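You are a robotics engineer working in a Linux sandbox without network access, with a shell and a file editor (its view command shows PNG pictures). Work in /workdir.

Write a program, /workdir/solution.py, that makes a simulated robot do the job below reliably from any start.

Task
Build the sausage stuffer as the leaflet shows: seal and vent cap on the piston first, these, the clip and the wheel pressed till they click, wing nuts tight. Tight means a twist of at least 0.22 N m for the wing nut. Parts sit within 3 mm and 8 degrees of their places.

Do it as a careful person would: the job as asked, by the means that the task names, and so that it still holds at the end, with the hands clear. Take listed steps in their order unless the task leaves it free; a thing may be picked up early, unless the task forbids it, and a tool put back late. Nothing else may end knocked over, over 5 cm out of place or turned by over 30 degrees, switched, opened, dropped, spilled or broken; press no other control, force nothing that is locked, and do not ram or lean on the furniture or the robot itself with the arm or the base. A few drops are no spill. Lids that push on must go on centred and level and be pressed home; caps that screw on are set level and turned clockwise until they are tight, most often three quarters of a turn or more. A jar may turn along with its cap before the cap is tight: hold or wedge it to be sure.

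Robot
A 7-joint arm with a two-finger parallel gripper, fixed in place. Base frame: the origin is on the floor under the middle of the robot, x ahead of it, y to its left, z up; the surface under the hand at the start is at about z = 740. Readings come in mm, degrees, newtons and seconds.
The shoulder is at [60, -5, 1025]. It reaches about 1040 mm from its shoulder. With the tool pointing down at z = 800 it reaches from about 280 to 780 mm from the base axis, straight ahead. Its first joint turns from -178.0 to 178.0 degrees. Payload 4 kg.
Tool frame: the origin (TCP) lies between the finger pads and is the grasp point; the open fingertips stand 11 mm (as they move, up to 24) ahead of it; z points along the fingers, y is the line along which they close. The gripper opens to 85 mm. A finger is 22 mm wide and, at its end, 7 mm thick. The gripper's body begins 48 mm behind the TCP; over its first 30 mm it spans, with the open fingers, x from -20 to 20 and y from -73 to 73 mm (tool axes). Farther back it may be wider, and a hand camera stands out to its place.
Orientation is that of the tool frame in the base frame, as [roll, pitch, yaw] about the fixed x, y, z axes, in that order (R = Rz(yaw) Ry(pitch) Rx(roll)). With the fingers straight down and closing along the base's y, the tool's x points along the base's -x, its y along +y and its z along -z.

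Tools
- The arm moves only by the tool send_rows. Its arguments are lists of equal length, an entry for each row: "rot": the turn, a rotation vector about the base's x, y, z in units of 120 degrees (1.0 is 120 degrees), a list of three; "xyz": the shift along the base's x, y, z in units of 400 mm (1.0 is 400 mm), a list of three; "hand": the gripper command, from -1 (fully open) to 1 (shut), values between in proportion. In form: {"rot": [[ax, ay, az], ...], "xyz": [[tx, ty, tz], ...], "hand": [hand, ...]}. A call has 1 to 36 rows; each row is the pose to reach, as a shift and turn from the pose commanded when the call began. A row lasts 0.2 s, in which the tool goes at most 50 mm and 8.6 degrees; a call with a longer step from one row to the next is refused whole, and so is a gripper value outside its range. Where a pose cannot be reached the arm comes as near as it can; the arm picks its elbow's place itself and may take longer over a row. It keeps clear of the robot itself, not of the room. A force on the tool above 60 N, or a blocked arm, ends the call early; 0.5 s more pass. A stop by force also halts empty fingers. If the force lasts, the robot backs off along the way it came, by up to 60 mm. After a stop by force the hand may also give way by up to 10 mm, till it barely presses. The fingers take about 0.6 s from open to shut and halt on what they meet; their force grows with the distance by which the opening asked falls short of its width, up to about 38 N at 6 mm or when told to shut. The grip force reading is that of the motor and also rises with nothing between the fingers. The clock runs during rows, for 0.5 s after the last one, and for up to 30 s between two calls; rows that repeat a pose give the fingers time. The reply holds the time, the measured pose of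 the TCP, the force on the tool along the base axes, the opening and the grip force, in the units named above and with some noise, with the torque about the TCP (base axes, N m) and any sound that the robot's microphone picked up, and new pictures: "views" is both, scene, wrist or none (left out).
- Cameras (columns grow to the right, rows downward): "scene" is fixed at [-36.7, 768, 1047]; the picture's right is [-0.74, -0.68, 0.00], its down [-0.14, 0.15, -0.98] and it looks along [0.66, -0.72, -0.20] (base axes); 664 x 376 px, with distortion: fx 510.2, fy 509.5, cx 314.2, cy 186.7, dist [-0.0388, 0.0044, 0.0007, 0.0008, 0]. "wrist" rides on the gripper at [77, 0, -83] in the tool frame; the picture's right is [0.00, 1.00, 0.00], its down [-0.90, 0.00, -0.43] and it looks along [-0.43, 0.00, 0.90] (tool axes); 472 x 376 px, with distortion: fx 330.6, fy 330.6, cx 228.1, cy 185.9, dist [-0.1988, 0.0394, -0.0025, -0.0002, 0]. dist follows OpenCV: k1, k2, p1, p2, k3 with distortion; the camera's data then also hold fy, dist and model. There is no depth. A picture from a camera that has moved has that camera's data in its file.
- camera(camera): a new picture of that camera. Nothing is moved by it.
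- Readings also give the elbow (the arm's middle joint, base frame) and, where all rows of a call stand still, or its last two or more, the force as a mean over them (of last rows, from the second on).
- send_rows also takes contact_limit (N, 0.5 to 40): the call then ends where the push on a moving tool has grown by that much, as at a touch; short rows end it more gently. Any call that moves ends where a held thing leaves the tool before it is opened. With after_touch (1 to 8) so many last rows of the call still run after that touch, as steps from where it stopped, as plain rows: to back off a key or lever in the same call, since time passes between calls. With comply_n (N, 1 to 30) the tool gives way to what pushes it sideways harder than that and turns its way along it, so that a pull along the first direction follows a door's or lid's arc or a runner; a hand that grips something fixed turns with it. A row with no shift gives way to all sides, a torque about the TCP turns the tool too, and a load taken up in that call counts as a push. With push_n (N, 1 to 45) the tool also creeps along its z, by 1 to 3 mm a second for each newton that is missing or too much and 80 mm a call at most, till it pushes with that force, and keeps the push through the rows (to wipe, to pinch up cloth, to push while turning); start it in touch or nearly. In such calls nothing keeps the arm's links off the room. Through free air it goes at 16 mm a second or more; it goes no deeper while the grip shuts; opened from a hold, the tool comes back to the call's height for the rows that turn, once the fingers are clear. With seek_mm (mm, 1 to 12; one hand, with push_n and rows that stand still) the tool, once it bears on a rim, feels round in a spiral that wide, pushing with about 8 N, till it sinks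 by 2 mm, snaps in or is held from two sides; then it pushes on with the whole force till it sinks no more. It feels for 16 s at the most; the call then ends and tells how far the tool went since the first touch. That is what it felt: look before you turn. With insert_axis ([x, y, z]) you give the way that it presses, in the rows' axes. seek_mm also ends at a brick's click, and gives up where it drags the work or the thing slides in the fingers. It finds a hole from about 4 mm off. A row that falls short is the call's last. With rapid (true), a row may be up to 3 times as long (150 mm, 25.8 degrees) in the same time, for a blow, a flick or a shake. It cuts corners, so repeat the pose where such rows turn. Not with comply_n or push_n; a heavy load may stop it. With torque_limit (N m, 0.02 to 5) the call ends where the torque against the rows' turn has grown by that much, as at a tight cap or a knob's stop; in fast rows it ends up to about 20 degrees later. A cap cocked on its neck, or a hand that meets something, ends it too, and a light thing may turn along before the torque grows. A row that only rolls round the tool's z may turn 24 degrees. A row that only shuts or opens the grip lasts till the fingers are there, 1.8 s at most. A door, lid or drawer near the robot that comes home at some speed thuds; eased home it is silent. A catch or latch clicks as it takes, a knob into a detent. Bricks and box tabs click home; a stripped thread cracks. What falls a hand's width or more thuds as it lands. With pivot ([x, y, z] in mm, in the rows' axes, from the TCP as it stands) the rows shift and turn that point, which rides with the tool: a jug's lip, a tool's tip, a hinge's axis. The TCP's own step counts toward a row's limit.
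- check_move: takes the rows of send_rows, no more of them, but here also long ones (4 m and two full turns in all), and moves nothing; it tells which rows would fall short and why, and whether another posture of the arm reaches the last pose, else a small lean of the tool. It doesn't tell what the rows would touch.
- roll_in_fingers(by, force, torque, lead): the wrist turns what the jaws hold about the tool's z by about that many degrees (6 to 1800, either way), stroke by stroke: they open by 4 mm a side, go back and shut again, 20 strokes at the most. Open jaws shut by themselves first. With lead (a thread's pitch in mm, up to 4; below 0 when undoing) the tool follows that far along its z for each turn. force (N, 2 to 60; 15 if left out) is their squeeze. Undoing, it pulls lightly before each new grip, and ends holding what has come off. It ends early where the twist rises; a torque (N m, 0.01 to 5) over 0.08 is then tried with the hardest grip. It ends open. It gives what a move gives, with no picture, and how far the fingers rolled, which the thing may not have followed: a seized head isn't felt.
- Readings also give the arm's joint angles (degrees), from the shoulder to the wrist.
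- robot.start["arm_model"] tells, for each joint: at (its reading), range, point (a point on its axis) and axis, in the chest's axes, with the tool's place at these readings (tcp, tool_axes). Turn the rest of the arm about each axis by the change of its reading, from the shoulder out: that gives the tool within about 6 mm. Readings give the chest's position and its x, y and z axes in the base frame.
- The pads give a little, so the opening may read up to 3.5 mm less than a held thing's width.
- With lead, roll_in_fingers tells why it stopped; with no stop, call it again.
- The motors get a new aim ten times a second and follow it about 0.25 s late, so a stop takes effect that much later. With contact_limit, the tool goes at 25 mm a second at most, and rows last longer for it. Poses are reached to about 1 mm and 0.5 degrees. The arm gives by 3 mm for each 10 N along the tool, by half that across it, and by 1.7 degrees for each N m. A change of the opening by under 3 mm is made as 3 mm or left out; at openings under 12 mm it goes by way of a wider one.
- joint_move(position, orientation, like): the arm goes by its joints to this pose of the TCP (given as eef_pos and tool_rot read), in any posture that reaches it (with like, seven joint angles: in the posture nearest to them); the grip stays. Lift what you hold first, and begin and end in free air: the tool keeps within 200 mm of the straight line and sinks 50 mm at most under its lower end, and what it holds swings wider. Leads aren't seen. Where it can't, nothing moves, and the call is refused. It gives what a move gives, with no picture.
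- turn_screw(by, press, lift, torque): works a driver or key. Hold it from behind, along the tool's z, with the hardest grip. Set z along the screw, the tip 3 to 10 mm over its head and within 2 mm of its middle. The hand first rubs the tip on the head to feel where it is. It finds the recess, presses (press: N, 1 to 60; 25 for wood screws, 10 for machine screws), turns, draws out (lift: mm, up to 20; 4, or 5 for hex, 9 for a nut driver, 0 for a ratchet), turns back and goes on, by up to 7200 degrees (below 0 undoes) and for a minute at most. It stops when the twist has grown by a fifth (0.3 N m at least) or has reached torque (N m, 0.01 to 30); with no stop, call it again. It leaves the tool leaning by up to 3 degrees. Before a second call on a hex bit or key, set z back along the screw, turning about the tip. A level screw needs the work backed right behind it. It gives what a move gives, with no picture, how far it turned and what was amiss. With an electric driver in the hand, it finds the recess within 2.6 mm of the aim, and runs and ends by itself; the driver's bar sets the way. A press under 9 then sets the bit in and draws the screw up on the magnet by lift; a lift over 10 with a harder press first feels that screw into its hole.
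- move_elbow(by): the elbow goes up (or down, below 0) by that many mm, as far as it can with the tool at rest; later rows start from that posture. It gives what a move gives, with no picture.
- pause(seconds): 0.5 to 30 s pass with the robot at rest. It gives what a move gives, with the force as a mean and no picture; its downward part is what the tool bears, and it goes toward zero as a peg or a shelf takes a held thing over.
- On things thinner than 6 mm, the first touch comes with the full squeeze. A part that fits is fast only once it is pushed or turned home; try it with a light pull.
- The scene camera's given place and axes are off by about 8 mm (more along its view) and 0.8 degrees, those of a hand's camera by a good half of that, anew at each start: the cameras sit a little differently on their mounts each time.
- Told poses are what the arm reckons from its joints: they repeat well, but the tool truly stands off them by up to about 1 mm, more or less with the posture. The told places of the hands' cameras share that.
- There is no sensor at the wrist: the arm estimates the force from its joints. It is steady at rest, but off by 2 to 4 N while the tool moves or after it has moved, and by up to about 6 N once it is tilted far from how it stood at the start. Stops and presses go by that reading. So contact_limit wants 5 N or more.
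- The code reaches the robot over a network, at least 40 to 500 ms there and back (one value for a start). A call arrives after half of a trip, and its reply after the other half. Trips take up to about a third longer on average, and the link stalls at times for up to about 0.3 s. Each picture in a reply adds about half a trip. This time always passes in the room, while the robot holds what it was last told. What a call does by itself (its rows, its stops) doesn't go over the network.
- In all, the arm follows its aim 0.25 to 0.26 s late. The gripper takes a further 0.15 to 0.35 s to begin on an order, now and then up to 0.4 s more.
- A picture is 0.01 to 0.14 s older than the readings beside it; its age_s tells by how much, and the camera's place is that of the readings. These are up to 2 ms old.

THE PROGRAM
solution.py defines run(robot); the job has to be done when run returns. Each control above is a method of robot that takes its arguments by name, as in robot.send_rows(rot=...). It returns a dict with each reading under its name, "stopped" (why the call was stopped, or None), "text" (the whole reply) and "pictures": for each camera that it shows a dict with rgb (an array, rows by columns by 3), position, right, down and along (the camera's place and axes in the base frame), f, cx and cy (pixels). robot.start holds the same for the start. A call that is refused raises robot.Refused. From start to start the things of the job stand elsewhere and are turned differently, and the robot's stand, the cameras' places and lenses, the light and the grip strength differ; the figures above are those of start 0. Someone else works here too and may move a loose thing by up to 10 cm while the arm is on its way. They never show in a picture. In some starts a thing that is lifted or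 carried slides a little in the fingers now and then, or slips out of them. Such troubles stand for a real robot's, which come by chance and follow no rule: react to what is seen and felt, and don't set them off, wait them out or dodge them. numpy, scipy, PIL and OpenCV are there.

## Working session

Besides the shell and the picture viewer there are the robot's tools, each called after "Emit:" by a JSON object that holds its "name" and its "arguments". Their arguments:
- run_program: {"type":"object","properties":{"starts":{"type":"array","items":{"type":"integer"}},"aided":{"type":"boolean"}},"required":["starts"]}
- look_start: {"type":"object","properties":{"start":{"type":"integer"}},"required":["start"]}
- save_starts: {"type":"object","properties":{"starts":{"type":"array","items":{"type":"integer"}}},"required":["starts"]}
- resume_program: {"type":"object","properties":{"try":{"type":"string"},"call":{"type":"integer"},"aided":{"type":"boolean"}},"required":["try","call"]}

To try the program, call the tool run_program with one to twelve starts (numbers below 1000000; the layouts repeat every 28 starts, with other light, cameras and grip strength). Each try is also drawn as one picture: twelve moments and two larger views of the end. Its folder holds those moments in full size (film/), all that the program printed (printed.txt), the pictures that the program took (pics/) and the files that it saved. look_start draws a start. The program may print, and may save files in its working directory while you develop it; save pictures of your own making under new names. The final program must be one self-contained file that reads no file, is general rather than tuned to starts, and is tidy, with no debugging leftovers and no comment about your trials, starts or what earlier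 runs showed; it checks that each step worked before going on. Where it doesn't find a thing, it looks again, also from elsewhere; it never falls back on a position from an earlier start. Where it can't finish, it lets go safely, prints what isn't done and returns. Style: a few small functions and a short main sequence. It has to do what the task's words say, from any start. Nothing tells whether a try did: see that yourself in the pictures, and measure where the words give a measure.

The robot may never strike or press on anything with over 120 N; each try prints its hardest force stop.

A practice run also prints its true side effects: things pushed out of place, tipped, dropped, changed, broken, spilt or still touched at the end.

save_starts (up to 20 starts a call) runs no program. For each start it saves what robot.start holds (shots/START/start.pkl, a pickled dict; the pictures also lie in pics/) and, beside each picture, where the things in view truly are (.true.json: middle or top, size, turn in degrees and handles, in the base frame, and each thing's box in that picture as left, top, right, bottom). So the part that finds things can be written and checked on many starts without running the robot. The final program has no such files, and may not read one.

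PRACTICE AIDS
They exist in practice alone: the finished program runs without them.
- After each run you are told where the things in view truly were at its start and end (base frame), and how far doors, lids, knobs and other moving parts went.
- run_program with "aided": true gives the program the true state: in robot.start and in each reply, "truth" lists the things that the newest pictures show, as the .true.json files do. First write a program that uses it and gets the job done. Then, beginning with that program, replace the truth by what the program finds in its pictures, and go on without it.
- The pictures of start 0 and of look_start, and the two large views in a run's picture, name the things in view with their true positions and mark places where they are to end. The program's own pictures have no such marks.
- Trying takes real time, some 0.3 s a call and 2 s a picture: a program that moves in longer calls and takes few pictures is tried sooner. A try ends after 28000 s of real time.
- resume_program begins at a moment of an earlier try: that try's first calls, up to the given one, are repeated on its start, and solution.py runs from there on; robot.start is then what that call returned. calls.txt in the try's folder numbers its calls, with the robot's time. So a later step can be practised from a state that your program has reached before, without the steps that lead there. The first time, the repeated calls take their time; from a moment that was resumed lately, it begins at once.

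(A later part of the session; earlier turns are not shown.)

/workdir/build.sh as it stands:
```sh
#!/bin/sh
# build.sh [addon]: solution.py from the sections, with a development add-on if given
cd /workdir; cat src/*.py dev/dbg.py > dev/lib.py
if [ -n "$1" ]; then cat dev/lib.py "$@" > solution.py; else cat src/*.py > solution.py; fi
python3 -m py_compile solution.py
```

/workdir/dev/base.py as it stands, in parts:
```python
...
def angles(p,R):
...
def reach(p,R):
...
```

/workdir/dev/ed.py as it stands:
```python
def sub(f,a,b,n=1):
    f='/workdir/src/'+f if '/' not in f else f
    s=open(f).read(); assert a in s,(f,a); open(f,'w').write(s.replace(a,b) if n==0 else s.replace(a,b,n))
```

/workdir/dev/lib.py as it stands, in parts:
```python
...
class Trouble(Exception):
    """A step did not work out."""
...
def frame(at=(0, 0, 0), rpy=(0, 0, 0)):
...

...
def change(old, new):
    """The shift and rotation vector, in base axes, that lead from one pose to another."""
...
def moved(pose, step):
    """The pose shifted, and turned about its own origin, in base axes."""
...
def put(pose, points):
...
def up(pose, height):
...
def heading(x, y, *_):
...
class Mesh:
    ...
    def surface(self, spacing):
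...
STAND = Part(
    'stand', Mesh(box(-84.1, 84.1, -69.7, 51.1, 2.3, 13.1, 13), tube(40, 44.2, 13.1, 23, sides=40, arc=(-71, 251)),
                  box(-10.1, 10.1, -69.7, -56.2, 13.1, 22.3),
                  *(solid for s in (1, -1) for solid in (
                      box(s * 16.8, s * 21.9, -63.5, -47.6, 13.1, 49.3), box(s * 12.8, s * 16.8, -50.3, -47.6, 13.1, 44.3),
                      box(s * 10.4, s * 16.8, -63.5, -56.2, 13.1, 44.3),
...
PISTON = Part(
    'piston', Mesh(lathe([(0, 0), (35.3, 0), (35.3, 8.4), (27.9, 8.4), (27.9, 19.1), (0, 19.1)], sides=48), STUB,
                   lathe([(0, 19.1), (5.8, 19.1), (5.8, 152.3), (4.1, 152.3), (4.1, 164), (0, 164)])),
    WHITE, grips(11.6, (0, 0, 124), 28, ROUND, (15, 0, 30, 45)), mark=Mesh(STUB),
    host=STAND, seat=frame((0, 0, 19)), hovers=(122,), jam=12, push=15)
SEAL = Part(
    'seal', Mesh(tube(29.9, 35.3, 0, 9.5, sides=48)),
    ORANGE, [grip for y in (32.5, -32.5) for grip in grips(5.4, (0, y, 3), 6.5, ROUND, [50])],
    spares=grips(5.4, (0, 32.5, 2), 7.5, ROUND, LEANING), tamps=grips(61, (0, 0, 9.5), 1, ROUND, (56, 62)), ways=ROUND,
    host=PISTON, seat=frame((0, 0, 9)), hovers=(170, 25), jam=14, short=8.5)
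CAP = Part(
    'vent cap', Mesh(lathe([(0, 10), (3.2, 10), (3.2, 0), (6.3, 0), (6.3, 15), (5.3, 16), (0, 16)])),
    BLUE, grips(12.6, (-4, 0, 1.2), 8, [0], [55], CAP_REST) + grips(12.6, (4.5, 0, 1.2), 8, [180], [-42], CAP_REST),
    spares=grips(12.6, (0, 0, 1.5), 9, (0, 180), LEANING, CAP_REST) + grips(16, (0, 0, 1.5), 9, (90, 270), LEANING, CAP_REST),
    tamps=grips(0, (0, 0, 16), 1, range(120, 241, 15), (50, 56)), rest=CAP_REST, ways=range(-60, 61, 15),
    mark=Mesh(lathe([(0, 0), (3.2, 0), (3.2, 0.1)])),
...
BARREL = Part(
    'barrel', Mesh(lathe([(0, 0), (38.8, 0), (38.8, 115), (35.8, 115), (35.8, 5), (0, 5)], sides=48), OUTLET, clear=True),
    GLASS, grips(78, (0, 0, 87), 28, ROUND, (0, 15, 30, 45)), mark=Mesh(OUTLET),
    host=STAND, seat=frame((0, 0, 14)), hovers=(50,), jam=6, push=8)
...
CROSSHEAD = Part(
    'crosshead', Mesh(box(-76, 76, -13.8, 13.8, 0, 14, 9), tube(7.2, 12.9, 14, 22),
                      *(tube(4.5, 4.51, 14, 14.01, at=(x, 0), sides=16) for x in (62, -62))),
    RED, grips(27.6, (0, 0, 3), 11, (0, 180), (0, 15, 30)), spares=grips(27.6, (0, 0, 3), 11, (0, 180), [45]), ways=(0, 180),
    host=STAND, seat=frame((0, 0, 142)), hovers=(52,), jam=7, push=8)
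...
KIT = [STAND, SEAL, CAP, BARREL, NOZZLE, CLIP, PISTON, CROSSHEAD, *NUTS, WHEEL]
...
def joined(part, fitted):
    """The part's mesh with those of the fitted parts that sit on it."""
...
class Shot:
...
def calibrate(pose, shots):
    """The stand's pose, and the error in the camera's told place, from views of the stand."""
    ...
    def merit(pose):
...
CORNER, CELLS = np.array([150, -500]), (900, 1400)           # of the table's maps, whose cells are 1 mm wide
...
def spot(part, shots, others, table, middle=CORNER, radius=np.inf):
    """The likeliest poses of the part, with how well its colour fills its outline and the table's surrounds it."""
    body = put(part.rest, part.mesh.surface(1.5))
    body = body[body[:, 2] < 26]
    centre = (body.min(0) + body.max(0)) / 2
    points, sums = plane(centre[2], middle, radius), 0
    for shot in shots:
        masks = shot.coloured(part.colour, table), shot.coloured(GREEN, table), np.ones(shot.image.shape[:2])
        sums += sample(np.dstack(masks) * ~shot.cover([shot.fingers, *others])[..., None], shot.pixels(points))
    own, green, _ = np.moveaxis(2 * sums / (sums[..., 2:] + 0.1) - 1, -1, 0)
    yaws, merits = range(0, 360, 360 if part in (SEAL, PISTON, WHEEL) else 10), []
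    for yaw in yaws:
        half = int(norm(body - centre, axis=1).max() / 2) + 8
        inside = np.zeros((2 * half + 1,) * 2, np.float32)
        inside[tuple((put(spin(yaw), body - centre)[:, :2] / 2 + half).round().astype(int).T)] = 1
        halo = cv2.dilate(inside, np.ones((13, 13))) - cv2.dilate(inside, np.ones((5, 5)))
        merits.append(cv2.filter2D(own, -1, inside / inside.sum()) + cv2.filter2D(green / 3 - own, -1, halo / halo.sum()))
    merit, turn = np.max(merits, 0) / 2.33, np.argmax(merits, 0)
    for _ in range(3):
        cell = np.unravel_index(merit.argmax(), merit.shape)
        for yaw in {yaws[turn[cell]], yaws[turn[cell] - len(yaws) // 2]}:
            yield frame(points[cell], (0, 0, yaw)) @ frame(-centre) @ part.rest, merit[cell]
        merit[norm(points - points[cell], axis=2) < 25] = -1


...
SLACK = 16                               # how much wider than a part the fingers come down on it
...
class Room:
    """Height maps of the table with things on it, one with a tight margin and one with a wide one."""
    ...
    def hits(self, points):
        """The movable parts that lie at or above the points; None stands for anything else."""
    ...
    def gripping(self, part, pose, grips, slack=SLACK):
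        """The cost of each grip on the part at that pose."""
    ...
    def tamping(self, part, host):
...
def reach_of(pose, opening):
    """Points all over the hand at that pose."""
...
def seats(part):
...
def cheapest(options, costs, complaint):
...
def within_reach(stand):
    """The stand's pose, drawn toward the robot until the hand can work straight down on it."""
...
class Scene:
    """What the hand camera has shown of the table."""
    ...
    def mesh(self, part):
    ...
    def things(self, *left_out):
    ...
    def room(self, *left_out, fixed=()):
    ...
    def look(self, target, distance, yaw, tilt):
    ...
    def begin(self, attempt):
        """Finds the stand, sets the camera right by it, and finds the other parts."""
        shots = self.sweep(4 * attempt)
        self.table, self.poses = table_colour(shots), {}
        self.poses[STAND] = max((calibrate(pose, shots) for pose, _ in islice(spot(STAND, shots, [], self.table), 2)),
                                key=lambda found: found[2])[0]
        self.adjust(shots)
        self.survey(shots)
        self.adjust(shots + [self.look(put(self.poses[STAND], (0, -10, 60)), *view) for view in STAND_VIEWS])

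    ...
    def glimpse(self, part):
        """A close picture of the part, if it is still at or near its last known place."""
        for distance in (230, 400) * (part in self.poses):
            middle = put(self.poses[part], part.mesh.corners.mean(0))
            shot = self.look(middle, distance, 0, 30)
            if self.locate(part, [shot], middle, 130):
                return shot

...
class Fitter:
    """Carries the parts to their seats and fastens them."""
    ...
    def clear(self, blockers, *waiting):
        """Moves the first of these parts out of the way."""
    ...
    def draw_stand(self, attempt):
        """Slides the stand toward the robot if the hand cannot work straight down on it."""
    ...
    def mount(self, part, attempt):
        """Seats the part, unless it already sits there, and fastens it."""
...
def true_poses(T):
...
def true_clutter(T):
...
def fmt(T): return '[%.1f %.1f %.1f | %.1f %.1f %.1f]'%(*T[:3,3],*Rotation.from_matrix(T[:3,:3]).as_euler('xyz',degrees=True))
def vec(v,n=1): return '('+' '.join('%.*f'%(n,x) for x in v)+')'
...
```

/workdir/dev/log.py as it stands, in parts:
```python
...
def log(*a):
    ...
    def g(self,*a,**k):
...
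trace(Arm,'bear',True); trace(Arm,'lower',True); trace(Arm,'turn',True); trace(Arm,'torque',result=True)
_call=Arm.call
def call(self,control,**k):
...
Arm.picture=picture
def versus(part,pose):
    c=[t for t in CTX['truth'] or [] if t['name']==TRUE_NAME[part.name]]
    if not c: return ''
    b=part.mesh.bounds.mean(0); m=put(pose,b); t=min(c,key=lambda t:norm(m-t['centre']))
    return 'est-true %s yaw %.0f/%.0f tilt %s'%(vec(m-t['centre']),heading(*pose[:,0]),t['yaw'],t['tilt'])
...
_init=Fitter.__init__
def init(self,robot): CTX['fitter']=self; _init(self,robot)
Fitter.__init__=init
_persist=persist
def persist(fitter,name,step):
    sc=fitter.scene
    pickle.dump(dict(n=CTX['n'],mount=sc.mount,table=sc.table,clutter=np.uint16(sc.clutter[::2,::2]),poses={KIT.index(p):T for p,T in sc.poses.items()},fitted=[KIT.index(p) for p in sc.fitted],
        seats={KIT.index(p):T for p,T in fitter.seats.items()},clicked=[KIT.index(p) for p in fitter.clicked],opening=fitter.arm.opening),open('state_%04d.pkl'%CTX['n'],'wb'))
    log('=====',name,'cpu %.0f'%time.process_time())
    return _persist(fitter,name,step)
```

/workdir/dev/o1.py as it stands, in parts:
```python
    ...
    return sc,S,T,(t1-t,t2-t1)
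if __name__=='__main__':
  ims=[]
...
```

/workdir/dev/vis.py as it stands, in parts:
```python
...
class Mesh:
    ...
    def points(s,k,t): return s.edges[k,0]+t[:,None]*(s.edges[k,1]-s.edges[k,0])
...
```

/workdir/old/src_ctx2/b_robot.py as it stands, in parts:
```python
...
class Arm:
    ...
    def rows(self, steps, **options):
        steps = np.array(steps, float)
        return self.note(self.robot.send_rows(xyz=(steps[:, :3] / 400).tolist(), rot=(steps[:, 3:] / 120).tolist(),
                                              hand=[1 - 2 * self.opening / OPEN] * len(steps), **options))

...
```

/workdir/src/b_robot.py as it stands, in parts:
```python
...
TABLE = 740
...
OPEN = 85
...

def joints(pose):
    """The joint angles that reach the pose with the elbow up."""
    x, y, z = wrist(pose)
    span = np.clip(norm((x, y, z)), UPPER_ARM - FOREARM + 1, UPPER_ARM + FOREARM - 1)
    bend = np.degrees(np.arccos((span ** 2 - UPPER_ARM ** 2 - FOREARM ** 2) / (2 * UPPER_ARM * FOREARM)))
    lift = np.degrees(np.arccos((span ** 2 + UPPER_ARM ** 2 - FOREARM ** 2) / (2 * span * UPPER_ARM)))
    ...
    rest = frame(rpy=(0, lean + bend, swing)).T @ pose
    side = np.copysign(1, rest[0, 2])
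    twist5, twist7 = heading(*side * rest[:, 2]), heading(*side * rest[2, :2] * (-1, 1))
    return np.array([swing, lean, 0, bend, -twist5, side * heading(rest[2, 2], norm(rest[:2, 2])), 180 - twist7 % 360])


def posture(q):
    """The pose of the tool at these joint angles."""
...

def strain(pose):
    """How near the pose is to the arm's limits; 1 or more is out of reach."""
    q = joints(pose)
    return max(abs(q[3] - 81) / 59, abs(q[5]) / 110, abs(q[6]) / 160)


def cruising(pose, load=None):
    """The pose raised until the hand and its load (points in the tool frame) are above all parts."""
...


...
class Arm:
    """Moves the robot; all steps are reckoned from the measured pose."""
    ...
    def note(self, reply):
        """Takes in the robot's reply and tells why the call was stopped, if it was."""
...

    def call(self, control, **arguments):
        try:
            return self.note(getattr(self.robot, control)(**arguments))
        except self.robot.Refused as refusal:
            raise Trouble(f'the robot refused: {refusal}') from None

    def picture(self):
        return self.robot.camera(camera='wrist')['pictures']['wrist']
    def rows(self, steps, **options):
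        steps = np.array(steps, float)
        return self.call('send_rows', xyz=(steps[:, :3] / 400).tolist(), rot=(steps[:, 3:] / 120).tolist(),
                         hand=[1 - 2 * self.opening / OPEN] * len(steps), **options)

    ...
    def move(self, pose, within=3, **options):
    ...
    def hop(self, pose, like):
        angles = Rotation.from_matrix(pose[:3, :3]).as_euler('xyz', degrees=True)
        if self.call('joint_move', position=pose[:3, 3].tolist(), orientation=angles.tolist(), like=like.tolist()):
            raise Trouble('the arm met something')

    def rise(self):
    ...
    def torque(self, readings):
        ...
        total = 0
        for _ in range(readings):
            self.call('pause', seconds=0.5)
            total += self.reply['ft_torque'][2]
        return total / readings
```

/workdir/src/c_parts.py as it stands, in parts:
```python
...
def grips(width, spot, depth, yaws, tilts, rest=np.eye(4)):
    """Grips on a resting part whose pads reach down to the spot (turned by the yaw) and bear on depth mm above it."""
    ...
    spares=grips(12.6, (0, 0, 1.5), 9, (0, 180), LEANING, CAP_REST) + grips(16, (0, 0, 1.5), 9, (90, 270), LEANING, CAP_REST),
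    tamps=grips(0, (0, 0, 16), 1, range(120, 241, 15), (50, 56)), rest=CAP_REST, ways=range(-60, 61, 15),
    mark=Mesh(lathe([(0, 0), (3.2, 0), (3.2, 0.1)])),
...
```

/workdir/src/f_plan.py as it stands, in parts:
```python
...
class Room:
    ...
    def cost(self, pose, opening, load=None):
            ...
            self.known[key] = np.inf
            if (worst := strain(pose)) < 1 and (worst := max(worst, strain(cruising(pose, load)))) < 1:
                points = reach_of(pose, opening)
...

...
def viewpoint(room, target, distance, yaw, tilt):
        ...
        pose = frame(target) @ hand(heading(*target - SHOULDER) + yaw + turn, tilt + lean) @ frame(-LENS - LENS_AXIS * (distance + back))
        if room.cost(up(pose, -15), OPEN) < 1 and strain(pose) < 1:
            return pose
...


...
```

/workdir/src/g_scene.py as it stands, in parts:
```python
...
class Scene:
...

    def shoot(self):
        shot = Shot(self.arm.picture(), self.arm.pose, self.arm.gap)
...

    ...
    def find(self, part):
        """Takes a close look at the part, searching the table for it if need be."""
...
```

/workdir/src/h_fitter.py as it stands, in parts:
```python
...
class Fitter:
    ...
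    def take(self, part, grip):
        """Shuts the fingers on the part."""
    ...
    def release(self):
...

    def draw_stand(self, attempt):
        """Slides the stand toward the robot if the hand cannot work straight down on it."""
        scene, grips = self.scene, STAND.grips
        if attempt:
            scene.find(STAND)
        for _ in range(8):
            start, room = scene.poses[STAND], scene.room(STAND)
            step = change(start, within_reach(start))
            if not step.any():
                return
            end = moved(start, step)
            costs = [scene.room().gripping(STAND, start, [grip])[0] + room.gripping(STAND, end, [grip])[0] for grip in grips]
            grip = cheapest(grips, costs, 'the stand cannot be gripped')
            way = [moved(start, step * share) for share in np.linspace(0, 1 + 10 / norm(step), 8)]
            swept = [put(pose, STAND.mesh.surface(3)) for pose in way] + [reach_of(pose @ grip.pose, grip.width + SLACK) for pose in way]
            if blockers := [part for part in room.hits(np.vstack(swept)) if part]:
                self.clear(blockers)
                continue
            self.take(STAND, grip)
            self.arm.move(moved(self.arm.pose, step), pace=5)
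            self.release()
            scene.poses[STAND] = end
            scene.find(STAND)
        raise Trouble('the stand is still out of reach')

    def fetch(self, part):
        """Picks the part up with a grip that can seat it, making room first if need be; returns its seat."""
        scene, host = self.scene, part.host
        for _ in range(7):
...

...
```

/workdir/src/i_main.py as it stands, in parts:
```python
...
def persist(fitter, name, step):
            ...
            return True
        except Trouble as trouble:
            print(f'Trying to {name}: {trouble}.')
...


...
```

```bash
cd /workdir; cat dev/truths.py dev/feas.py; ls tmp/*.pkl dev/*.pkl 2>/dev/null; sed -n 78,83p runs/022_start4/calls.txt; ls runs/022_start4/*.pkl
```

```text
import json
def things(s):
    T={}
    for c in ('scene','wrist'):
        for t in json.load(open(f'/workdir/shots/{s%28}/pics/000_{c}.true.json'))['things']:
            T[(t['name'],tuple(t['centre']))]=t
    return list(T.values())
from lib import *
from truths import things
import sys
for s in map(int,sys.argv[1:]):
    T=things(s); P=true_poses(T); C=true_clutter(T)
    S=P[STAND]; d=lambda p:norm(p[:2]-SHOULDER[:2])
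    far=max(d(put(S,(x,0,0))) for x in(62,-62)); need=max(0,far-665,d(S[:3,3])-635)
    u=(SHOULDER-S[:3,3])*[1,1,0]; u/=norm(u); S=P[STAND]=frame(u*need)@S
    out=[]
    for p in KIT[1:]:
        if p not in P: out.append(p.name+'?'); continue
        goal=P[p.host]@p.seat
        rest={k:v for k,v in P.items() if k is not p and not (p is PISTON and k in(SEAL,CAP))}
        R=Room(C,rest); o=lambda g:min(85,g.width+14)
        ld=lambda g:put(inv(g.pose),p.mesh.corners)
        a=[R.cost(P[p]@g.pose,o(g),ld(g)) for g in p.grips]
        b=[min(R.cost(up(goal,p.short)@spin(360*k/p.turns)@g.pose,min(85,g.width+8),ld(g)) for k in range(p.turns)) for g in p.grips]
        c=np.min(np.add(a,b)+[g.cost for g in p.grips])
        out.append('%s %s'%(p.name[-4:], '%.1f'%c if np.isfinite(c) else ('PICK' if not np.isfinite(min(a)) else '')+('SEAT' if not np.isfinite(min(b)) else '')+'!!'))
        P[p]=goal
        if p is PISTON: P[SEAL]=goal@SEAL.seat; P[CAP]=goal@CAP.seat
    print(s,'slide %.0f'%need,' '.join(out),flush=True)
tmp/st.pkl
78 133.2 s send_rows
79 135.0 s send_rows
80 136.9 s send_rows
81 137.8 s joint_move
82 139.6 s send_rows
83 142.1 s send_rows
runs/022_start4/meta.pkl
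runs/022_start4/state_0000.pkl
runs/022_start4/state_0046.pkl
runs/022_start4/state_0231.pkl
runs/022_start4/state_2022.pkl
```

```bash
cd /workdir/dev; python3 - <<'E'
from ed import *
sub('e_search.py',"""    merit, turn = np.max(merits, 0) / 2.33, np.argmax(merits, 0)
    for _ in range(3):
        cell = np.unravel_index(merit.argmax(), merit.shape)
        for yaw in {yaws[turn[cell]], yaws[turn[cell] - len(yaws) // 2]}:
            yield frame(points[cell], (0, 0, yaw)) @ frame(-centre) @ part.rest, merit[cell]
        merit[norm(points - points[cell], axis=2) < 25] = -1
""","""    merits = np.array(merits) / 2.33
    for _ in range(3):
        turn, x, y = np.unravel_index(merits.argmax(), merits.shape)
        for k in range(turn, turn - len(yaws), -3):
            if k == turn or merits[k, x, y] > max(0.5, merits[turn, x, y] - 0.12):
                yield frame(points[x, y], (0, 0, yaws[k])) @ frame(-centre) @ part.rest, merits[turn, x, y]
        merits[:, norm(points - points[x, y], axis=2) < 25] = -1
""")
sub('g_scene.py',"""            middle = put(self.poses[part], part.mesh.corners.mean(0))
            shot = self.look(middle, distance, 0, 30)""","""            middle = np.minimum(put(self.poses[part], part.mesh.bounds.mean(0)), (np.inf, np.inf, TABLE + 25))
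            shot = self.look(middle, distance, 0, 30)""")
sub('g_scene.py',"""max((calibrate(pose, shots) for pose, _ in islice(spot(STAND, shots, [], self.table), 2)),
                                key=lambda found: found[2])[0]""","""max((calibrate(pose, shots) for pose, _ in spot(STAND, shots, [], self.table)),
                                key=lambda found: found[2])[0]""")
sub('b_robot.py',"""        if self.call('joint_move', position=pose[:3, 3].tolist(), orientation=angles.tolist(), like=like.tolist()):
            raise Trouble('the arm met something')
""","""        try:
            stop = self.robot.joint_move(position=pose[:3, 3].tolist(), orientation=angles.tolist(), like=like.tolist())
        except self.robot.Refused:
            return self.move(pose)
        if self.note(stop):
            raise Trouble('the arm met something')
""".replace('stop = ','reply = ').replace('note(stop)','note(reply)'))
E
cat > dry.py <<'E'
# kinematic dry run of the planner on the true layouts
import lib
from lib import *
from truths import things
import warnings; warnings.simplefilter('ignore')
OUT=[]
class R:
    start=dict(eef_pos=[445,-117,1067],tool_rot=[180,0,0],finger_gap=85,contact_force=[0,0,0],stopped=None,**{'joint angles':[0]*7})
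def setp(self,pose,*a,**k):
    self.pose=pose; self.angles=joints(pose); self.n=getattr(self,'n',0)+1
    if strain(pose)>1.03: OUT.append('<strain %.2f %s>'%(strain(pose),vec(self.angles,0)))
Arm.hop=Arm.move=setp
Arm.shift=lambda self,step,*a,**k:setp(self,moved(self.pose,np.array(step,float)))
Arm.lower=lambda self,d:setp(self,up(self.pose,4-d))
def bear(self,f,free): self.clicks+=f>20
Arm.bear=bear
def grip(self,o): self.gap=o+8 if o<self.opening-20 and o<71 else o; self.opening=o
Arm.grip=grip
Scene.shoot=lambda s:None; Scene.refine=lambda *a,**k:None; Scene.locate=lambda *a:True; lib.orient=lambda p,pose,*a:pose
def sight(self): self.scene.poses[self.part]=self.arm.pose@self.held
Fitter.sight=sight
def confirm(self,part,seat): self.fitted+=(part,); self.poses.pop(part,None); return True
Scene.confirm=confirm
Fitter.tighten=lambda *a:None
_sd=Fitter.set_down
def sd(self,pose): OUT.append('['+self.part.name[-5:]+']'); _sd(self,pose)
Fitter.set_down=sd
def setup(s):
    T=things(s); P=true_poses(T); f=Fitter(R); f.scene.poses=P; f.scene.clutter=true_clutter(T); return f
if __name__=='__main__':
  for s in map(int,sys.argv[1:]):
    f=setup(s); P=f.scene.poses; OUT.clear(); t=time.time()
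    try:
        for part in KIT[1:]:
            if part is BARREL:
                a=P[STAND]; f.draw_stand(0); OUT.append('slide%.0f'%norm(change(a,P[STAND])))
            if part not in P or part.host not in P: OUT.append(part.name+'?'); continue
            f.mount(part,0); OUT.append(part.name[-4:])
    except Trouble as e: OUT.append('TROUBLE '+str(e))
    print(s,'%.0fs'%(time.time()-t),' '.join(OUT),flush=True)
E
cat > o3.py <<'E'
from dry import *
for s in range(28):
    P=true_poses(things(s)); print(s,[p.name for p in KIT if p not in P],end='; ')
print()
for part in SEAL,CAP:
  for yaw in 0,90,180:
    pose=frame((560,0,740),(0,0,yaw)); R=Room(np.full(CELLS,TABLE,np.float32),{PISTON:(joined(PISTON,(SEAL,)*(part is CAP)),pose)},())
    print(part.name,yaw,R.tamping(part,pose).round(1) if part is CAP else R.tamping(part,pose).min())
    c=np.array([R.gripping(part, up(pose, part.short) @ seat, part.grips, 10) for seat in seats(part)]); print(c.T.round(1) if part is CAP else c.min())
E
cd ..; ./build.sh dev/log.py; cd dev; python3 o3.py
```

```text
0 []; 1 []; 2 []; 3 []; 4 []; 5 []; 6 []; 7 []; 8 []; 9 []; 10 []; 11 []; 12 []; 13 []; 14 []; 15 []; 16 []; 17 []; 18 []; 19 []; 20 []; 21 []; 22 []; 23 []; 24 []; 25 []; 26 []; 27 []; 
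seal 0 0.6801853962989345
0.854237979359967
seal 90 0.6801853962989355
0.8445142104889574
seal 180 0.7079072584660671
0.844514210488957
vent cap 0 [inf inf inf inf inf inf inf inf inf inf inf inf inf inf inf inf inf inf]
[[inf inf inf inf inf inf inf inf inf]
 [inf inf inf inf inf inf inf inf inf]]
vent cap 90 [inf inf inf inf inf inf inf inf inf inf inf inf inf inf inf inf inf inf]
[[inf inf 1.1 0.7 0.5 0.5 0.5 inf inf]
 [inf inf inf 1.  0.9 1.  1.2 inf inf]]
vent cap 180 [inf inf inf inf inf inf inf inf inf inf inf inf inf inf inf inf inf inf]
[[inf inf inf inf inf inf inf inf inf]
 [inf inf 1.1 inf inf inf 1.1 inf inf]]
```

```bash
cd /workdir/dev; python3 - <<'E'
from ed import *
sub('c_parts.py',"grips(0, (0, 0, 16), 1, range(120, 241, 15), (50, 56))","grips(0, (-2.5, 0, 16), 1, (165, 180, 195), (60, 65))")
E
cat > o3.py <<'E'
from dry import *
part=CAP; A=B=0
for yaw in range(0,360,20):
    pose=frame((560+yaw/77,yaw/55,740),(0,0,yaw)); R=Room(np.full(CELLS,TABLE,np.float32),{PISTON:(joined(PISTON,(SEAL,)*(part is CAP)),pose)},())
    A+=np.array([len(R.hits(reach_of(up(pose,4)@part.seat@g.pose,0))) for g in part.tamps])
    B+=np.array([[len(R.hits(reach_of(up(pose,4)@seat@g.pose,g.width+10))) for seat in seats(part)] for g in part.grips])
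print(A);print(B)
E
cd ..; ./build.sh dev/log.py; cd dev; python3 o3.py
```

```text
[0 0 0 0 0 0]
[[18 18  0  0  0  0  0 18 18]
 [18 17  0  0  0  0  0 17 18]]
```

```bash
cd /workdir/dev; python3 - <<'E'
from ed import *
sub('c_parts.py',"ways=range(-60, 61, 15)","ways=range(-30, 31, 15)")
E
cd ..; ./build.sh dev/log.py; cd dev; export OMP_NUM_THREADS=1 OPENBLAS_NUM_THREADS=1; (timeout 550 python3 dry.py $(seq 0 13) > ../tmp/1.txt 2>&1 & timeout 550 python3 dry.py $(seq 14 27) > ../tmp/2.txt 2>&1; wait); cat ../tmp/1.txt ../tmp/2.txt | cut -c1-400
```

```text
Traceback (most recent call last):
  File "/workdir/dev/dry.py", line 38, in <module>
    f.mount(part,0); OUT.append(part.name[-4:])
    ~~~~~~~^^^^^^^^
  File "/workdir/dev/lib.py", line 1117, in mount
    self.fit(part)
    ~~~~~~~~^^^^^^
  File "/workdir/dev/lib.py", line 1052, in fit
    seat, clicks = self.fetch(part), arm.clicks
                   ~~~~~~~~~~^^^^^^
  File "/workdir/dev/lib.py", line 1011, in fetch
    scene.find(host)
    ~~~~~~~~~~^^^^^^
  File "/workdir/dev/lib.py", line 865, in find
    self.survey(self.sweep(np.random.uniform(-8, 8)))
    ~~~~~~~~~~~^^^^^^^^^^^^^^^^^^^^^^^^^^^^^^^^^^^^^^
  File "/workdir/dev/lib.py", line 835, in survey
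    self.clutter = chart(shots, self.things().values(), self.table)
                   ~~~~~^^^^^^^^^^^^^^^^^^^^^^^^^^^^^^^^^^^^^^^^^^^
  File "/workdir/dev/lib.py", line 653, in chart
    bare = [cv2.morphologyEx(np.uint8(shot.coloured(GREEN, table) & ~shot.cover([shot.fingers]) | shot.cover(things, 4)),
                                      ^^^^^^^^^^^^^
AttributeError: 'NoneType' object has no attribute 'coloured'
Traceback (most recent call last):
  File "/workdir/dev/dry.py", line 38, in <module>
    f.mount(part,0); OUT.append(part.name[-4:])
    ~~~~~~~^^^^^^^^
  File "/workdir/dev/lib.py", line 1117, in mount
    self.fit(part)
    ~~~~~~~~^^^^^^
  File "/workdir/dev/lib.py", line 1052, in fit
    seat, clicks = self.fetch(part), arm.clicks
                   ~~~~~~~~~~^^^^^^
  File "/workdir/dev/lib.py", line 1011, in fetch
    scene.find(host)
    ~~~~~~~~~~^^^^^^
  File "/workdir/dev/lib.py", line 865, in find
    self.survey(self.sweep(np.random.uniform(-8, 8)))
    ~~~~~~~~~~~^^^^^^^^^^^^^^^^^^^^^^^^^^^^^^^^^^^^^^
  File "/workdir/dev/lib.py", line 835, in survey
    self.clutter = chart(shots, self.things().values(), self.table)
                   ~~~~~^^^^^^^^^^^^^^^^^^^^^^^^^^^^^^^^^^^^^^^^^^^
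  File "/workdir/dev/lib.py", line 653, in chart
    bare = [cv2.morphologyEx(np.uint8(shot.coloured(GREEN, table) & ~shot.cover([shot.fingers]) | shot.cover(things, 4)),
                                      ^^^^^^^^^^^^^
AttributeError: 'NoneType' object has no attribute 'coloured'
```

```bash
cd /workdir/dev; sed -i 's/Scene.shoot=lambda s:None/Scene.shoot=lambda s:1/' dry.py; export OMP_NUM_THREADS=1 OPENBLAS_NUM_THREADS=1; (timeout 550 python3 dry.py $(seq 0 13) > ../tmp/1.txt 2>&1 & timeout 550 python3 dry.py $(seq 14 27) > ../tmp/2.txt 2>&1; wait); cat ../tmp/1.txt ../tmp/2.txt | cut -c1-400
```

```text
0 3s seal [t cap]  cap slide0 rrel zzle clip ston head  nut  nut heel
1 2s seal  cap slide44 [arrel] rrel zzle clip ston head  nut  nut heel
2 3s seal [iston]  cap slide0 rrel zzle clip ston head  nut  nut heel
3 2s seal [t cap]  cap slide0 rrel zzle [clip] clip ston head  nut  nut heel
4 3s <strain 1.12 (41 47 0 134 89 50 179)> <strain 1.12 (41 47 0 134 89 50 179)> <strain 1.08 (41 40 0 135 84 50 -173)> <strain 1.12 (-36 49 0 131 -89 56 -180)> <strain 1.12 (-36 49 0 131 -89 56 -180)> seal [iston] [t cap]  cap slide0 rrel zzle clip ston head  nut  nut heel
5 3s seal [iston]  cap slide0 rrel zzle clip ston head  nut  nut heel
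6 3s seal [t cap]  cap slide22 [arrel] rrel zzle clip ston head  nut [g nut]  nut heel
7 4s seal [t cap]  cap slide34 [arrel] rrel zzle clip ston head  nut  nut heel
8 3s [iston] <strain 1.03 (72 45 0 124 88 50 -165)> seal  cap slide19 [arrel] rrel zzle clip ston head  nut  nut heel
9 4s seal [iston] [t cap]  cap slide32 [arrel] rrel zzle clip ston head  nut  nut heel
10 2s seal  cap slide26 [arrel] rrel zzle clip ston head [g nut]  nut  nut heel
11 2s seal  cap slide0 [arrel] rrel zzle clip ston head  nut  nut heel
12 2s seal  cap slide28 [arrel] rrel zzle clip ston head  nut  nut heel
13 3s seal [iston]  cap slide80 [arrel] rrel zzle clip ston TROUBLE the crosshead cannot be gripped
14 4s seal  cap slide72 [arrel] rrel zzle clip ston head [g nut]  nut [g nut]  nut heel
15 2s seal  cap slide15 [arrel] rrel zzle clip ston head  nut  nut heel
16 2s seal  cap slide32 [arrel] rrel zzle clip ston head  nut  nut heel
17 2s seal [t cap]  cap slide0 rrel zzle clip ston head  nut  nut heel
18 2s seal [t cap]  cap slide0 [arrel] rrel zzle clip ston head  nut  nut heel
19 3s seal [iston]  cap slide0 [arrel] rrel zzle clip ston head  nut  nut heel
20 2s seal [t cap]  cap slide0 [arrel] rrel zzle clip ston head  nut  nut heel
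21 2s seal  cap slide14 [arrel] rrel zzle clip ston head  nut  nut heel
22 2s seal [t cap]  cap slide0 [arrel] rrel zzle clip ston head  nut  nut heel
23 2s seal [t cap]  cap slide0 rrel zzle clip ston head  nut  nut heel
24 2s seal  cap slide0 [arrel] rrel zzle [clip] clip ston head  nut  nut heel
25 4s seal [iston] [t cap]  cap [shead] slide70 [arrel] rrel zzle clip ston head  nut [g nut]  nut heel
26 2s seal [t cap]  cap slide0 [arrel] rrel zzle clip ston head  nut  nut heel
27 3s seal [iston]  cap slide45 [arrel] rrel zzle [clip] clip ston head  nut  nut heel
```

```bash
cd /workdir/dev; python3 - <<'E'
from ed import *
sub('b_robot.py','''def joints(pose):
    """The joint angles that reach the pose with the elbow up."""''','''def joints(pose, like=np.zeros(7)):
    """The joint angles that reach the pose with the elbow up and the wrist as near to the given angles as can be."""''')
sub('b_robot.py',"""    side = np.copysign(1, rest[0, 2])
    twist5, twist7 = heading(*side * rest[:, 2]), heading(*side * rest[2, :2] * (-1, 1))
    return np.array([swing, lean, 0, bend, -twist5, side * heading(rest[2, 2], norm(rest[:2, 2])), 180 - twist7 % 360])
""","""    tilt = heading(rest[2, 2], norm(rest[:2, 2]))
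    ways = [np.array([swing, lean, 0, bend, -heading(*side * rest[:, 2]), side * tilt, heading(*side * rest[2, :2])]) for side in (1, -1)]
    return min(ways, key=lambda q: norm((q - like)[4:] * (1.5, 0, 1)))
""")
sub('b_robot.py','''def strain(pose):
    """How near the pose is to the arm's limits; 1 or more is out of reach."""
    q = joints(pose)
    return max(abs(q[3] - 81) / 59, abs(q[5]) / 110, abs(q[6]) / 160)
''','''def strain(pose, above):
    """How near the arm gets to its limits on the way down to the pose; 1 or more is out of reach."""
    top = joints(above)
    return (abs(np.array([top, joints(pose, top)])[:, 3:] - (81, 0, 0, 0)) / (59, 150, 110, 160)).max()
''')
sub('f_plan.py',"if (worst := strain(pose)) < 1 and (worst := max(worst, strain(cruising(pose, load)))) < 1:","if (worst := strain(pose, cruising(pose, load))) < 1:")
sub('f_plan.py'," and strain(pose) < 1:"," and strain(pose, pose) < 1:")
sub('b_robot.py',"def cruising(pose, load=None):","def cruising(pose, load=None):")
sub('/workdir/dev/dry.py',"strain(pose)","strain(pose,pose)",0)
E
cat > o3.py <<'E'
from dry import *
rng=np.random.default_rng(0); e=0
for k in range(300):
    q=rng.uniform((-60,-20,0,30,-140,-100,-170),(60,60,0,130,140,100,170)); e=max(e,abs(joints(posture(q),q)-q).max())
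print('ik',e)
f=setup(13); P=f.scene.poses; print(*[p.name+fmt(T) for p,T in P.items()],sep='\n')
R=f.scene.room(CROSSHEAD); G=[*CROSSHEAD.grips,*CROSSHEAD.spares]
print(R.gripping(CROSSHEAD,P[CROSSHEAD],G)); 
for g in G: T=P[CROSSHEAD]@g.pose; print(vec(joints(T)),R.hits(reach_of(T,44)) and [h and h.name for h in R.hits(reach_of(T,44))])
E
cd ..; ./build.sh dev/log.py; cd dev; python3 o3.py
```

```text
ik 232.40949711412225
stand[685.0 335.2 740.0 | 0.0 0.0 -89.0]
seal[632.0 588.0 740.0 | 0.0 0.0 -40.0]
vent cap[456.1 278.3 746.3 | -75.0 -90.0 0.0]
barrel[469.9 516.9 740.0 | 0.0 0.0 113.0]
nozzle[607.6 467.9 755.7 | 8.0 0.0 -85.0]
clip[492.0 409.0 740.0 | 0.0 0.0 -102.0]
piston[623.0 49.0 740.0 | 0.0 0.0 27.0]
crosshead[563.0 187.0 740.0 | 0.0 0.0 176.0]
wing nut[505.0 84.0 740.0 | 0.0 0.0 -17.0]
wing nut[496.0 319.0 740.0 | 0.0 0.0 117.0]
wheel[719.0 119.0 740.0 | 0.0 0.0 -30.0]
[1.17612848        inf        inf 0.41497023 0.62637778 1.39141711
        inf 0.46709624]
(20.4 48.9 0.0 86.8 -0.0 44.2 155.6) []
(17.2 58.0 0.0 67.1 -5.7 69.0 161.6) []
(14.8 71.1 0.0 42.2 -9.3 95.3 162.7) []
(20.4 48.9 0.0 86.8 0.0 44.2 -24.4) []
(24.7 43.4 0.0 103.3 20.1 21.2 -46.7) []
(30.1 43.1 0.0 116.9 -71.8 -17.2 40.7) []
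(13.2 90.4 0.0 6.0 -15.0 126.3 158.6) [None]
(36.3 49.2 0.0 126.4 -43.4 -41.8 4.2) []
```

```bash
cd /workdir/dev; python3 - <<'E'
from ed import *
s=open('/workdir/src/h_fitter.py').read()
a=s.index("    def draw_stand"); b=s.index("    def fetch")
s=s[:a]+'''    def draw_stand(self, attempt):
        """Slides the stand toward the robot if the hand cannot work straight down on it, and makes room around it."""
        scene = self.scene
        if attempt:
            scene.find(STAND)
        for _ in range(10):
            start, room = scene.poses[STAND], scene.room(STAND)
            step = change(start, end := within_reach(start))
            if hemmed := [part for part in scene.things(STAND) if scene.hemmed(part, end)]:
                self.clear(hemmed)
                continue
            if norm(step) < 1:
                return
            costs = scene.room().gripping(STAND, start, STAND.grips) + room.gripping(STAND, end, STAND.grips)
            grip = cheapest(STAND.grips, costs, 'the stand cannot be gripped')
            body = np.vstack([STAND.mesh.surface(3), reach_of(grip.pose, grip.width + SLACK)])
            swept = np.vstack([put(moved(start, step * share), body) for share in np.linspace(0, 1 + 10 / norm(step), 8)])
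            if blockers := [part for part in room.hits(swept) if part]:
                self.clear(blockers)
                continue
            self.take(STAND, grip)
            self.arm.move(moved(self.arm.pose, step), pace=5)
            self.release()
            scene.poses[STAND] = end
            scene.find(STAND)
        raise Trouble('there is still no room to work')

'''+s[b:]
open('/workdir/src/h_fitter.py','w').write(s)
sub('g_scene.py',"    def shoot(self):",'''    def hemmed(self, part, stand):
        """Tells whether the hand could not get at the part once the stuffer, at that pose, is built up to it."""
        room = Room(self.clutter, {STAND: (joined(STAND, tuple(KIT[1:KIT.index(part)])), stand)}, ())
        return np.isinf(room.gripping(part, self.poses[part], [*part.grips, *part.spares]).min())

    def shoot(self):''')
E
cat > o3.py <<'E'
from dry import *
rng=np.random.default_rng(0); e=[]
for k in range(300):
    q=rng.uniform((-60,0,0,30,-140,-100,-170),(60,50,0,130,140,100,170)); e+=[abs(joints(posture(q),q)-q).max()]
print('ik',max(e))
E
cd ..; ./build.sh dev/log.py; cd dev; python3 o3.py;  export OMP_NUM_THREADS=1 OPENBLAS_NUM_THREADS=1; (timeout 550 python3 dry.py $(seq 0 13) > ../tmp/1.txt 2>&1 & timeout 550 python3 dry.py $(seq 14 27) > ../tmp/2.txt 2>&1; wait); cat ../tmp/1.txt ../tmp/2.txt | cut -c1-400
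```

```text
ik 2.4347457383555593e-10
0 4s seal [t cap]  cap slide0 rrel zzle clip ston head  nut  nut heel
1 3s seal  cap slide44 [arrel] rrel zzle clip ston head  nut  nut heel
2 3s seal [iston]  cap slide0 rrel zzle clip ston head  nut  nut heel
3 3s seal [t cap]  cap slide0 rrel zzle [clip] clip ston head  nut  nut heel
4 3s seal [iston] [t cap]  cap slide0 rrel zzle clip ston head  nut  nut heel
5 3s seal [iston]  cap slide0 rrel zzle clip ston head  nut  nut heel
6 3s seal [t cap]  cap slide22 [arrel] rrel zzle clip ston head  nut [g nut]  nut heel
7 4s seal [t cap]  cap slide34 [arrel] rrel zzle clip ston head  nut  nut heel
8 4s seal [iston]  cap slide19 [arrel] rrel zzle clip ston head  nut  nut heel
9 5s seal [iston] [t cap]  cap slide32 [arrel] rrel zzle clip ston head  nut  nut heel
10 3s seal  cap slide26 [arrel] rrel zzle clip ston head [g nut]  nut  nut heel
11 2s seal  cap slide0 [arrel] rrel zzle clip ston head  nut  nut heel
12 3s seal  cap slide28 [arrel] rrel zzle clip ston head  nut  nut heel
13 5s seal [iston]  cap [shead] slide80 [arrel] rrel zzle clip ston head  nut  nut heel
14 5s seal  cap slide72 [arrel] rrel zzle clip ston head [g nut]  nut [g nut]  nut heel
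15 3s seal  cap slide15 [arrel] rrel zzle clip ston head  nut  nut heel
16 3s seal  cap slide32 [arrel] rrel zzle clip ston head  nut  nut heel
17 2s seal [t cap]  cap slide0 rrel zzle clip ston head  nut  nut heel
18 2s seal  cap slide0 [arrel] rrel zzle clip ston head  nut  nut heel
19 4s seal [iston]  cap slide0 [arrel] rrel zzle clip ston head  nut  nut heel
20 3s seal [t cap]  cap slide0 [arrel] rrel zzle clip ston head  nut  nut heel
21 3s seal  cap slide14 [arrel] rrel zzle clip ston head  nut  nut heel
22 3s seal [t cap]  cap slide0 [arrel] rrel zzle clip ston head  nut  nut heel
23 2s seal [t cap]  cap slide0 rrel zzle clip ston head  nut  nut heel
24 3s seal  cap slide0 [arrel] rrel zzle [clip] clip ston head  nut  nut heel
25 5s seal [iston] [t cap]  cap [shead] slide70 [arrel] rrel zzle clip ston head  nut [g nut]  nut heel
26 3s seal [t cap]  cap slide0 [arrel] rrel zzle clip ston head  nut  nut heel
27 4s seal [iston]  cap slide45 [arrel] rrel zzle [clip] clip ston head  nut  nut heel
```

```bash
cd /workdir/dev; cat ../embed.sh; python3 - <<'E'
from ed import *
sub('b_robot.py','''    def call(self, control, **arguments):
        try:
            return self.note(getattr(self.robot, control)(**arguments))
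        except self.robot.Refused as refusal:
            raise Trouble(f'the robot refused: {refusal}') from None

''','')
sub('b_robot.py','''self.call('send_rows', xyz=(steps[:, :3] / 400).tolist(), rot=(steps[:, 3:] / 120).tolist(),
                         hand=[1 - 2 * self.opening / OPEN] * len(steps), **options)''','''self.note(self.robot.send_rows(xyz=(steps[:, :3] / 400).tolist(), rot=(steps[:, 3:] / 120).tolist(),
                                              hand=[1 - 2 * self.opening / OPEN] * len(steps), **options))''')
sub('b_robot.py',"self.call('pause', seconds=0.5)","self.note(self.robot.pause(seconds=0.5))")
sub('i_main.py',"except Trouble as trouble","except (Trouble, fitter.arm.robot.Refused) as trouble")
s=open('log.py').read()
a=s.index("_call=Arm.call"); b=s.index("def versus")
s=s[:a]+'''_note=Arm.note
def note(self,o):
    CTX['arm']=self
    try: return _note(self,o)
    finally:
        if CTX['loud'] or o['stopped'] or o.get('heard'): log('.',fmt(self.pose),'F',vec(self.force),'Tz %.2f'%o['ft_torque'][2],'gap',o['finger_gap'],o.get('heard',''),(o['stopped'] or '')[:50])
Arm.note=note
class Enough(Exception): pass
class Counted:
    def __init__(self,robot): self.r=robot; self.start=robot.start; self.Refused=robot.Refused
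    def __getattr__(self,name):
        def f(**k):
            CTX['n']+=1
            if CTX['n']>LIMIT: raise Enough
            try: o=getattr(self.r,name)(**k)
            except self.Refused as e: log('REFUSED',name,e,k if name=='joint_move' else '',vec(CTX['arm'].angles)); raise
            if name=='camera': CTX['truth']=o.get('truth')
            return o
        return f
'''+s[b:]
s=s.replace("def init(self,robot): CTX['fitter']=self; _init(self,robot)","""def init(self,robot):
    CTX['fitter']=self; _init(self,robot)
    if STATE:
        sc=self.scene; S=pickle.loads(zlib.decompress(base64.b64decode(STATE))); CTX['n']=CTX['from']=S['n']
        sc.mount,sc.table,sc.clutter=S['mount'],S['table'],np.float32(S['clutter']).repeat(2,0).repeat(2,1); sc.poses={KIT[k]:T for k,T in S['poses'].items()}
        sc.fitted=tuple(KIT[k] for k in S['fitted']); self.seats={KIT[k]:T for k,T in S['seats'].items()}; self.clicked={KIT[k] for k in S['clicked']}; self.arm.opening=S['opening']; CTX['skip']=S['step']""")
s=s.replace("""    sc=fitter.scene
    pickle.dump(dict(n=CTX['n'],""","""    sc=fitter.scene; CTX['step']=CTX.get('step',-1)+1
    if CTX['step']<CTX.get('skip',0): return True
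    pickle.dump(dict(step=CTX['step'],n=CTX['n'],""")
s+='''import zlib,base64,warnings; warnings.filterwarnings('ignore',message='Gimbal')
LIMIT=1500; STATE=None; _run=run
def run(robot):
    try: _run(Counted(robot))
    except Enough: print('cut at the call limit')
    log('end cpu %.0f'%time.process_time())
'''
open('log.py','w').write(s)
E
cat > ../res.sh <<'E'
#!/bin/sh
# res.sh state.pkl limit: a build that resumes from a saved state
cd /workdir; python3 -c "
import zlib,base64,sys
print('STATE=%r; LIMIT=$2'%base64.b64encode(zlib.compress(open('$1','rb').read())))" > tmp/state.py
./build.sh dev/log.py tmp/state.py $3
E
chmod +x ../res.sh; cd ..; echo "LIMIT=700" > tmp/lim.py; ./build.sh dev/log.py tmp/lim.py
```

```text
#!/bin/sh
python3 -c "print('BLOB=%r'%open('$1','rb').read())" > /workdir/dev/blob.py
```

Emit:
{"name": "run_program", "arguments": {"starts": [0,1,11], "aided": true}}

```text
start 0: the program ran to its end; ended at 1180 s after 700 calls; force stops 0; side effects: stuffer nut1 is still touched; picture: runs/023_start0/film.png
truly, at the start (base frame, mm): stuffer stand middle [606.0, 194.0, 824.0], turned -89.0 degrees; stuffer barrel middle [619.0, 444.0, 797.0], turned 85.0 degrees; stuffing nozzle middle [432.0, 255.0, 751.0], turned -78.0 degrees; stuffer piston middle [647.0, 24.0, 822.0], turned -140.0 degrees; stuffer crosshead middle [460.0, -1.0, 751.0], turned -132.0 degrees; nozzle clip middle [374.0, 342.0, 748.0], turned 55.0 degrees; piston seal middle [530.0, 352.0, 745.0], turned -66.0 degrees; vent cap middle [535.0, -75.0, 746.0], turned -151.0 degrees; wing nut middle [432.0, 155.0, 750.0], turned 88.0 degrees; wing nut middle [376.0, 202.0, 750.0], turned -103.0 degrees; hand wheel middle [567.0, -19.0,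 752.0], turned 125.0 degrees; yellow sprouting tier middle [466.0, -240.0, 761.0], turned 61.0 degrees; orange sprouting tier middle [641.0, -264.0, 761.0], turned 11.0 degrees; siphon cap middle [488.0, -378.0, 751.0], turned -89.0 degrees; wooden lid knob middle [418.0, -394.0, 754.0], turned -89.0 degrees
truly, at the end (base frame, mm): stuffer stand middle [606.0, 193.0, 824.0], turned -89.0 degrees; stuffer barrel middle [610.0, 194.0, 811.0], turned -89.0 degrees; stuffing nozzle middle [528.0, 192.0, 771.0], turned -89.0 degrees; stuffer piston middle [614.0, 195.0, 841.0], turned -89.0 degrees; stuffer crosshead middle [614.0, 194.0, 893.0], turned -89.0 degrees; nozzle clip middle [560.0, 193.0, 788.0], turned 90.0 degrees; piston seal middle [614.0, 195.0, 773.0], turned -8.0 degrees; vent cap middle [615.0, 175.0, 787.0], turned -104.0 degrees; wing nut middle [616.0, 131.0, 906.0], turned -90.0 degrees; wing nut middle [376.0, 202.0, 750.0], turned -103.0 degrees; hand wheel middle [567.0, -19.0, 752.0], turned 125.0 degrees; leaflet middle [853.0, 197.0, 873.0], turned -89.0 degrees; orange sprouting tier middle [641.0, -264.0, 761.0], turned 11.0 degrees; yellow sprouting tier middle [466.0, -240.0, 761.0], turned 61.0 degrees
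cut at the call limit

start 1: the program ran to its end; ended at 1245 s after 618 calls; force stops 0; side effects: none; picture: runs/023_start1/film.png
truly, at the start (base frame, mm): stuffer stand middle [688.0, 218.0, 824.0], turned -69.0 degrees; stuffer barrel middle [750.0, 424.0, 797.0], turned 149.0 degrees; stuffing nozzle middle [506.0, 274.0, 751.0], turned -87.0 degrees; stuffer piston middle [718.0, 34.0, 822.0], turned -149.0 degrees; stuffer crosshead middle [532.0, 83.0, 751.0], turned -153.0 degrees; nozzle clip middle [464.0, 339.0, 748.0], turned -99.0 degrees; piston seal middle [587.0, 456.0, 745.0], turned 134.0 degrees; vent cap middle [780.0, -46.0, 746.0], turned 12.0 degrees; wing nut middle [478.0, 147.0, 750.0], turned -74.0 degrees; wing nut middle [436.0, -52.0, 750.0], turned -23.0 degrees; hand wheel middle [604.0, -2.0, 752.0], turned 9.0 degrees
truly, at the end (base frame, mm): stuffer stand middle [688.0, 218.0, 824.0], turned -69.0 degrees; stuffer barrel middle [750.0, 424.0, 797.0], turned 149.0 degrees; stuffing nozzle middle [506.0, 274.0, 751.0], turned -87.0 degrees; stuffer piston middle [549.0, -99.0, 822.0], turned 89.0 degrees; stuffer crosshead middle [532.0, 83.0, 751.0], turned -153.0 degrees; nozzle clip middle [464.0, 339.0, 748.0], turned -99.0 degrees; piston seal middle [549.0, -99.0, 754.0], turned -17.0 degrees; vent cap middle [549.0, -79.0, 768.0], turned 103.0 degrees; wing nut middle [478.0, 147.0, 750.0], turned -74.0 degrees; wing nut middle [436.0, -52.0, 750.0], turned -23.0 degrees; hand wheel middle [604.0, -2.0, 752.0], turned 9.0 degrees; yellow sprouting tier middle [537.0, -240.0, 761.0], turned 61.0 degrees; wooden lid knob middle [489.0, -394.0, 754.0], turned -89.0 degrees; orange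 sprouting tier middle [712.0, -264.0, 761.0], turned 11.0 degrees
Trying to fit the vent cap: it does not go in.
Trying to fit the vent cap: it does not go in.
Trying to bring the stand within reach: the wing nut cannot be gripped.
Trying to bring the stand within reach: the wing nut cannot be gripped.
Trying to bring the stand within reach: the wing nut cannot be gripped.
Trying to bring the stand within reach: the wing nut cannot be gripped.
Trying to bring the stand within reach: the wing nut cannot be gripped.
Not done: bring the stand within reach, fit the barrel, fit the nozzle, fit the clip, fit the piston, fit the crosshead, fit the wing nut, fit the wing nut, fit the wheel.

start 11: the program ran to its end; ended at 1378 s after 700 calls; force stops 0; side effects: none; picture: runs/023_start11/film.png
truly, at the start (base frame, mm): stuffer stand middle [601.0, 199.0, 824.0], turned -107.0 degrees; stuffer barrel middle [636.0, 439.0, 797.0], turned 137.0 degrees; stuffing nozzle middle [436.0, 134.0, 751.0], turned -91.0 degrees; stuffer piston middle [654.0, 31.0, 822.0], turned -140.0 degrees; stuffer crosshead middle [488.0, -21.0, 751.0], turned -122.0 degrees; nozzle clip middle [525.0, 381.0, 748.0], turned 175.0 degrees; piston seal middle [458.0, 315.0, 745.0], turned -53.0 degrees; vent cap middle [381.0, -147.0, 746.0], turned 116.0 degrees; wing nut middle [383.0, 397.0, 750.0], turned 135.0 degrees; wing nut middle [378.0, 21.0, 750.0], turned 113.0 degrees; hand wheel middle [753.0, -82.0, 752.0], turned 52.0 degrees; leaflet middle [854.0, 197.0, 873.0], turned -89.0 degrees
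truly, at the end (base frame, mm): stuffer stand middle [601.0, 199.0, 824.0], turned -107.0 degrees; stuffer barrel middle [636.0, 439.0, 797.0], turned 137.0 degrees; stuffing nozzle middle [436.0, 134.0, 751.0], turned -91.0 degrees; stuffer piston middle [653.0, 31.0, 822.0], turned -140.0 degrees; stuffer crosshead middle [488.0, -21.0, 751.0], turned -122.0 degrees; nozzle clip middle [525.0, 381.0, 748.0], turned 175.0 degrees; piston seal middle [653.0, 31.0, 754.0], turned -29.0 degrees; vent cap middle [638.0, 19.0, 768.0], turned -99.0 degrees; wing nut middle [383.0, 397.0, 750.0], turned 135.0 degrees; wing nut middle [378.0, 21.0, 750.0], turned 113.0 degrees; hand wheel middle [753.0, -82.0, 752.0], turned 52.0 degrees; leaflet middle [854.0, 197.0, 873.0], turned -89.0 degrees
Trying to fit the vent cap: there is no room to take it.
cut at the call limit
```

```bash
cd /workdir; ls runs | tail -3
```

```text
023_start0
023_start1
023_start11
```

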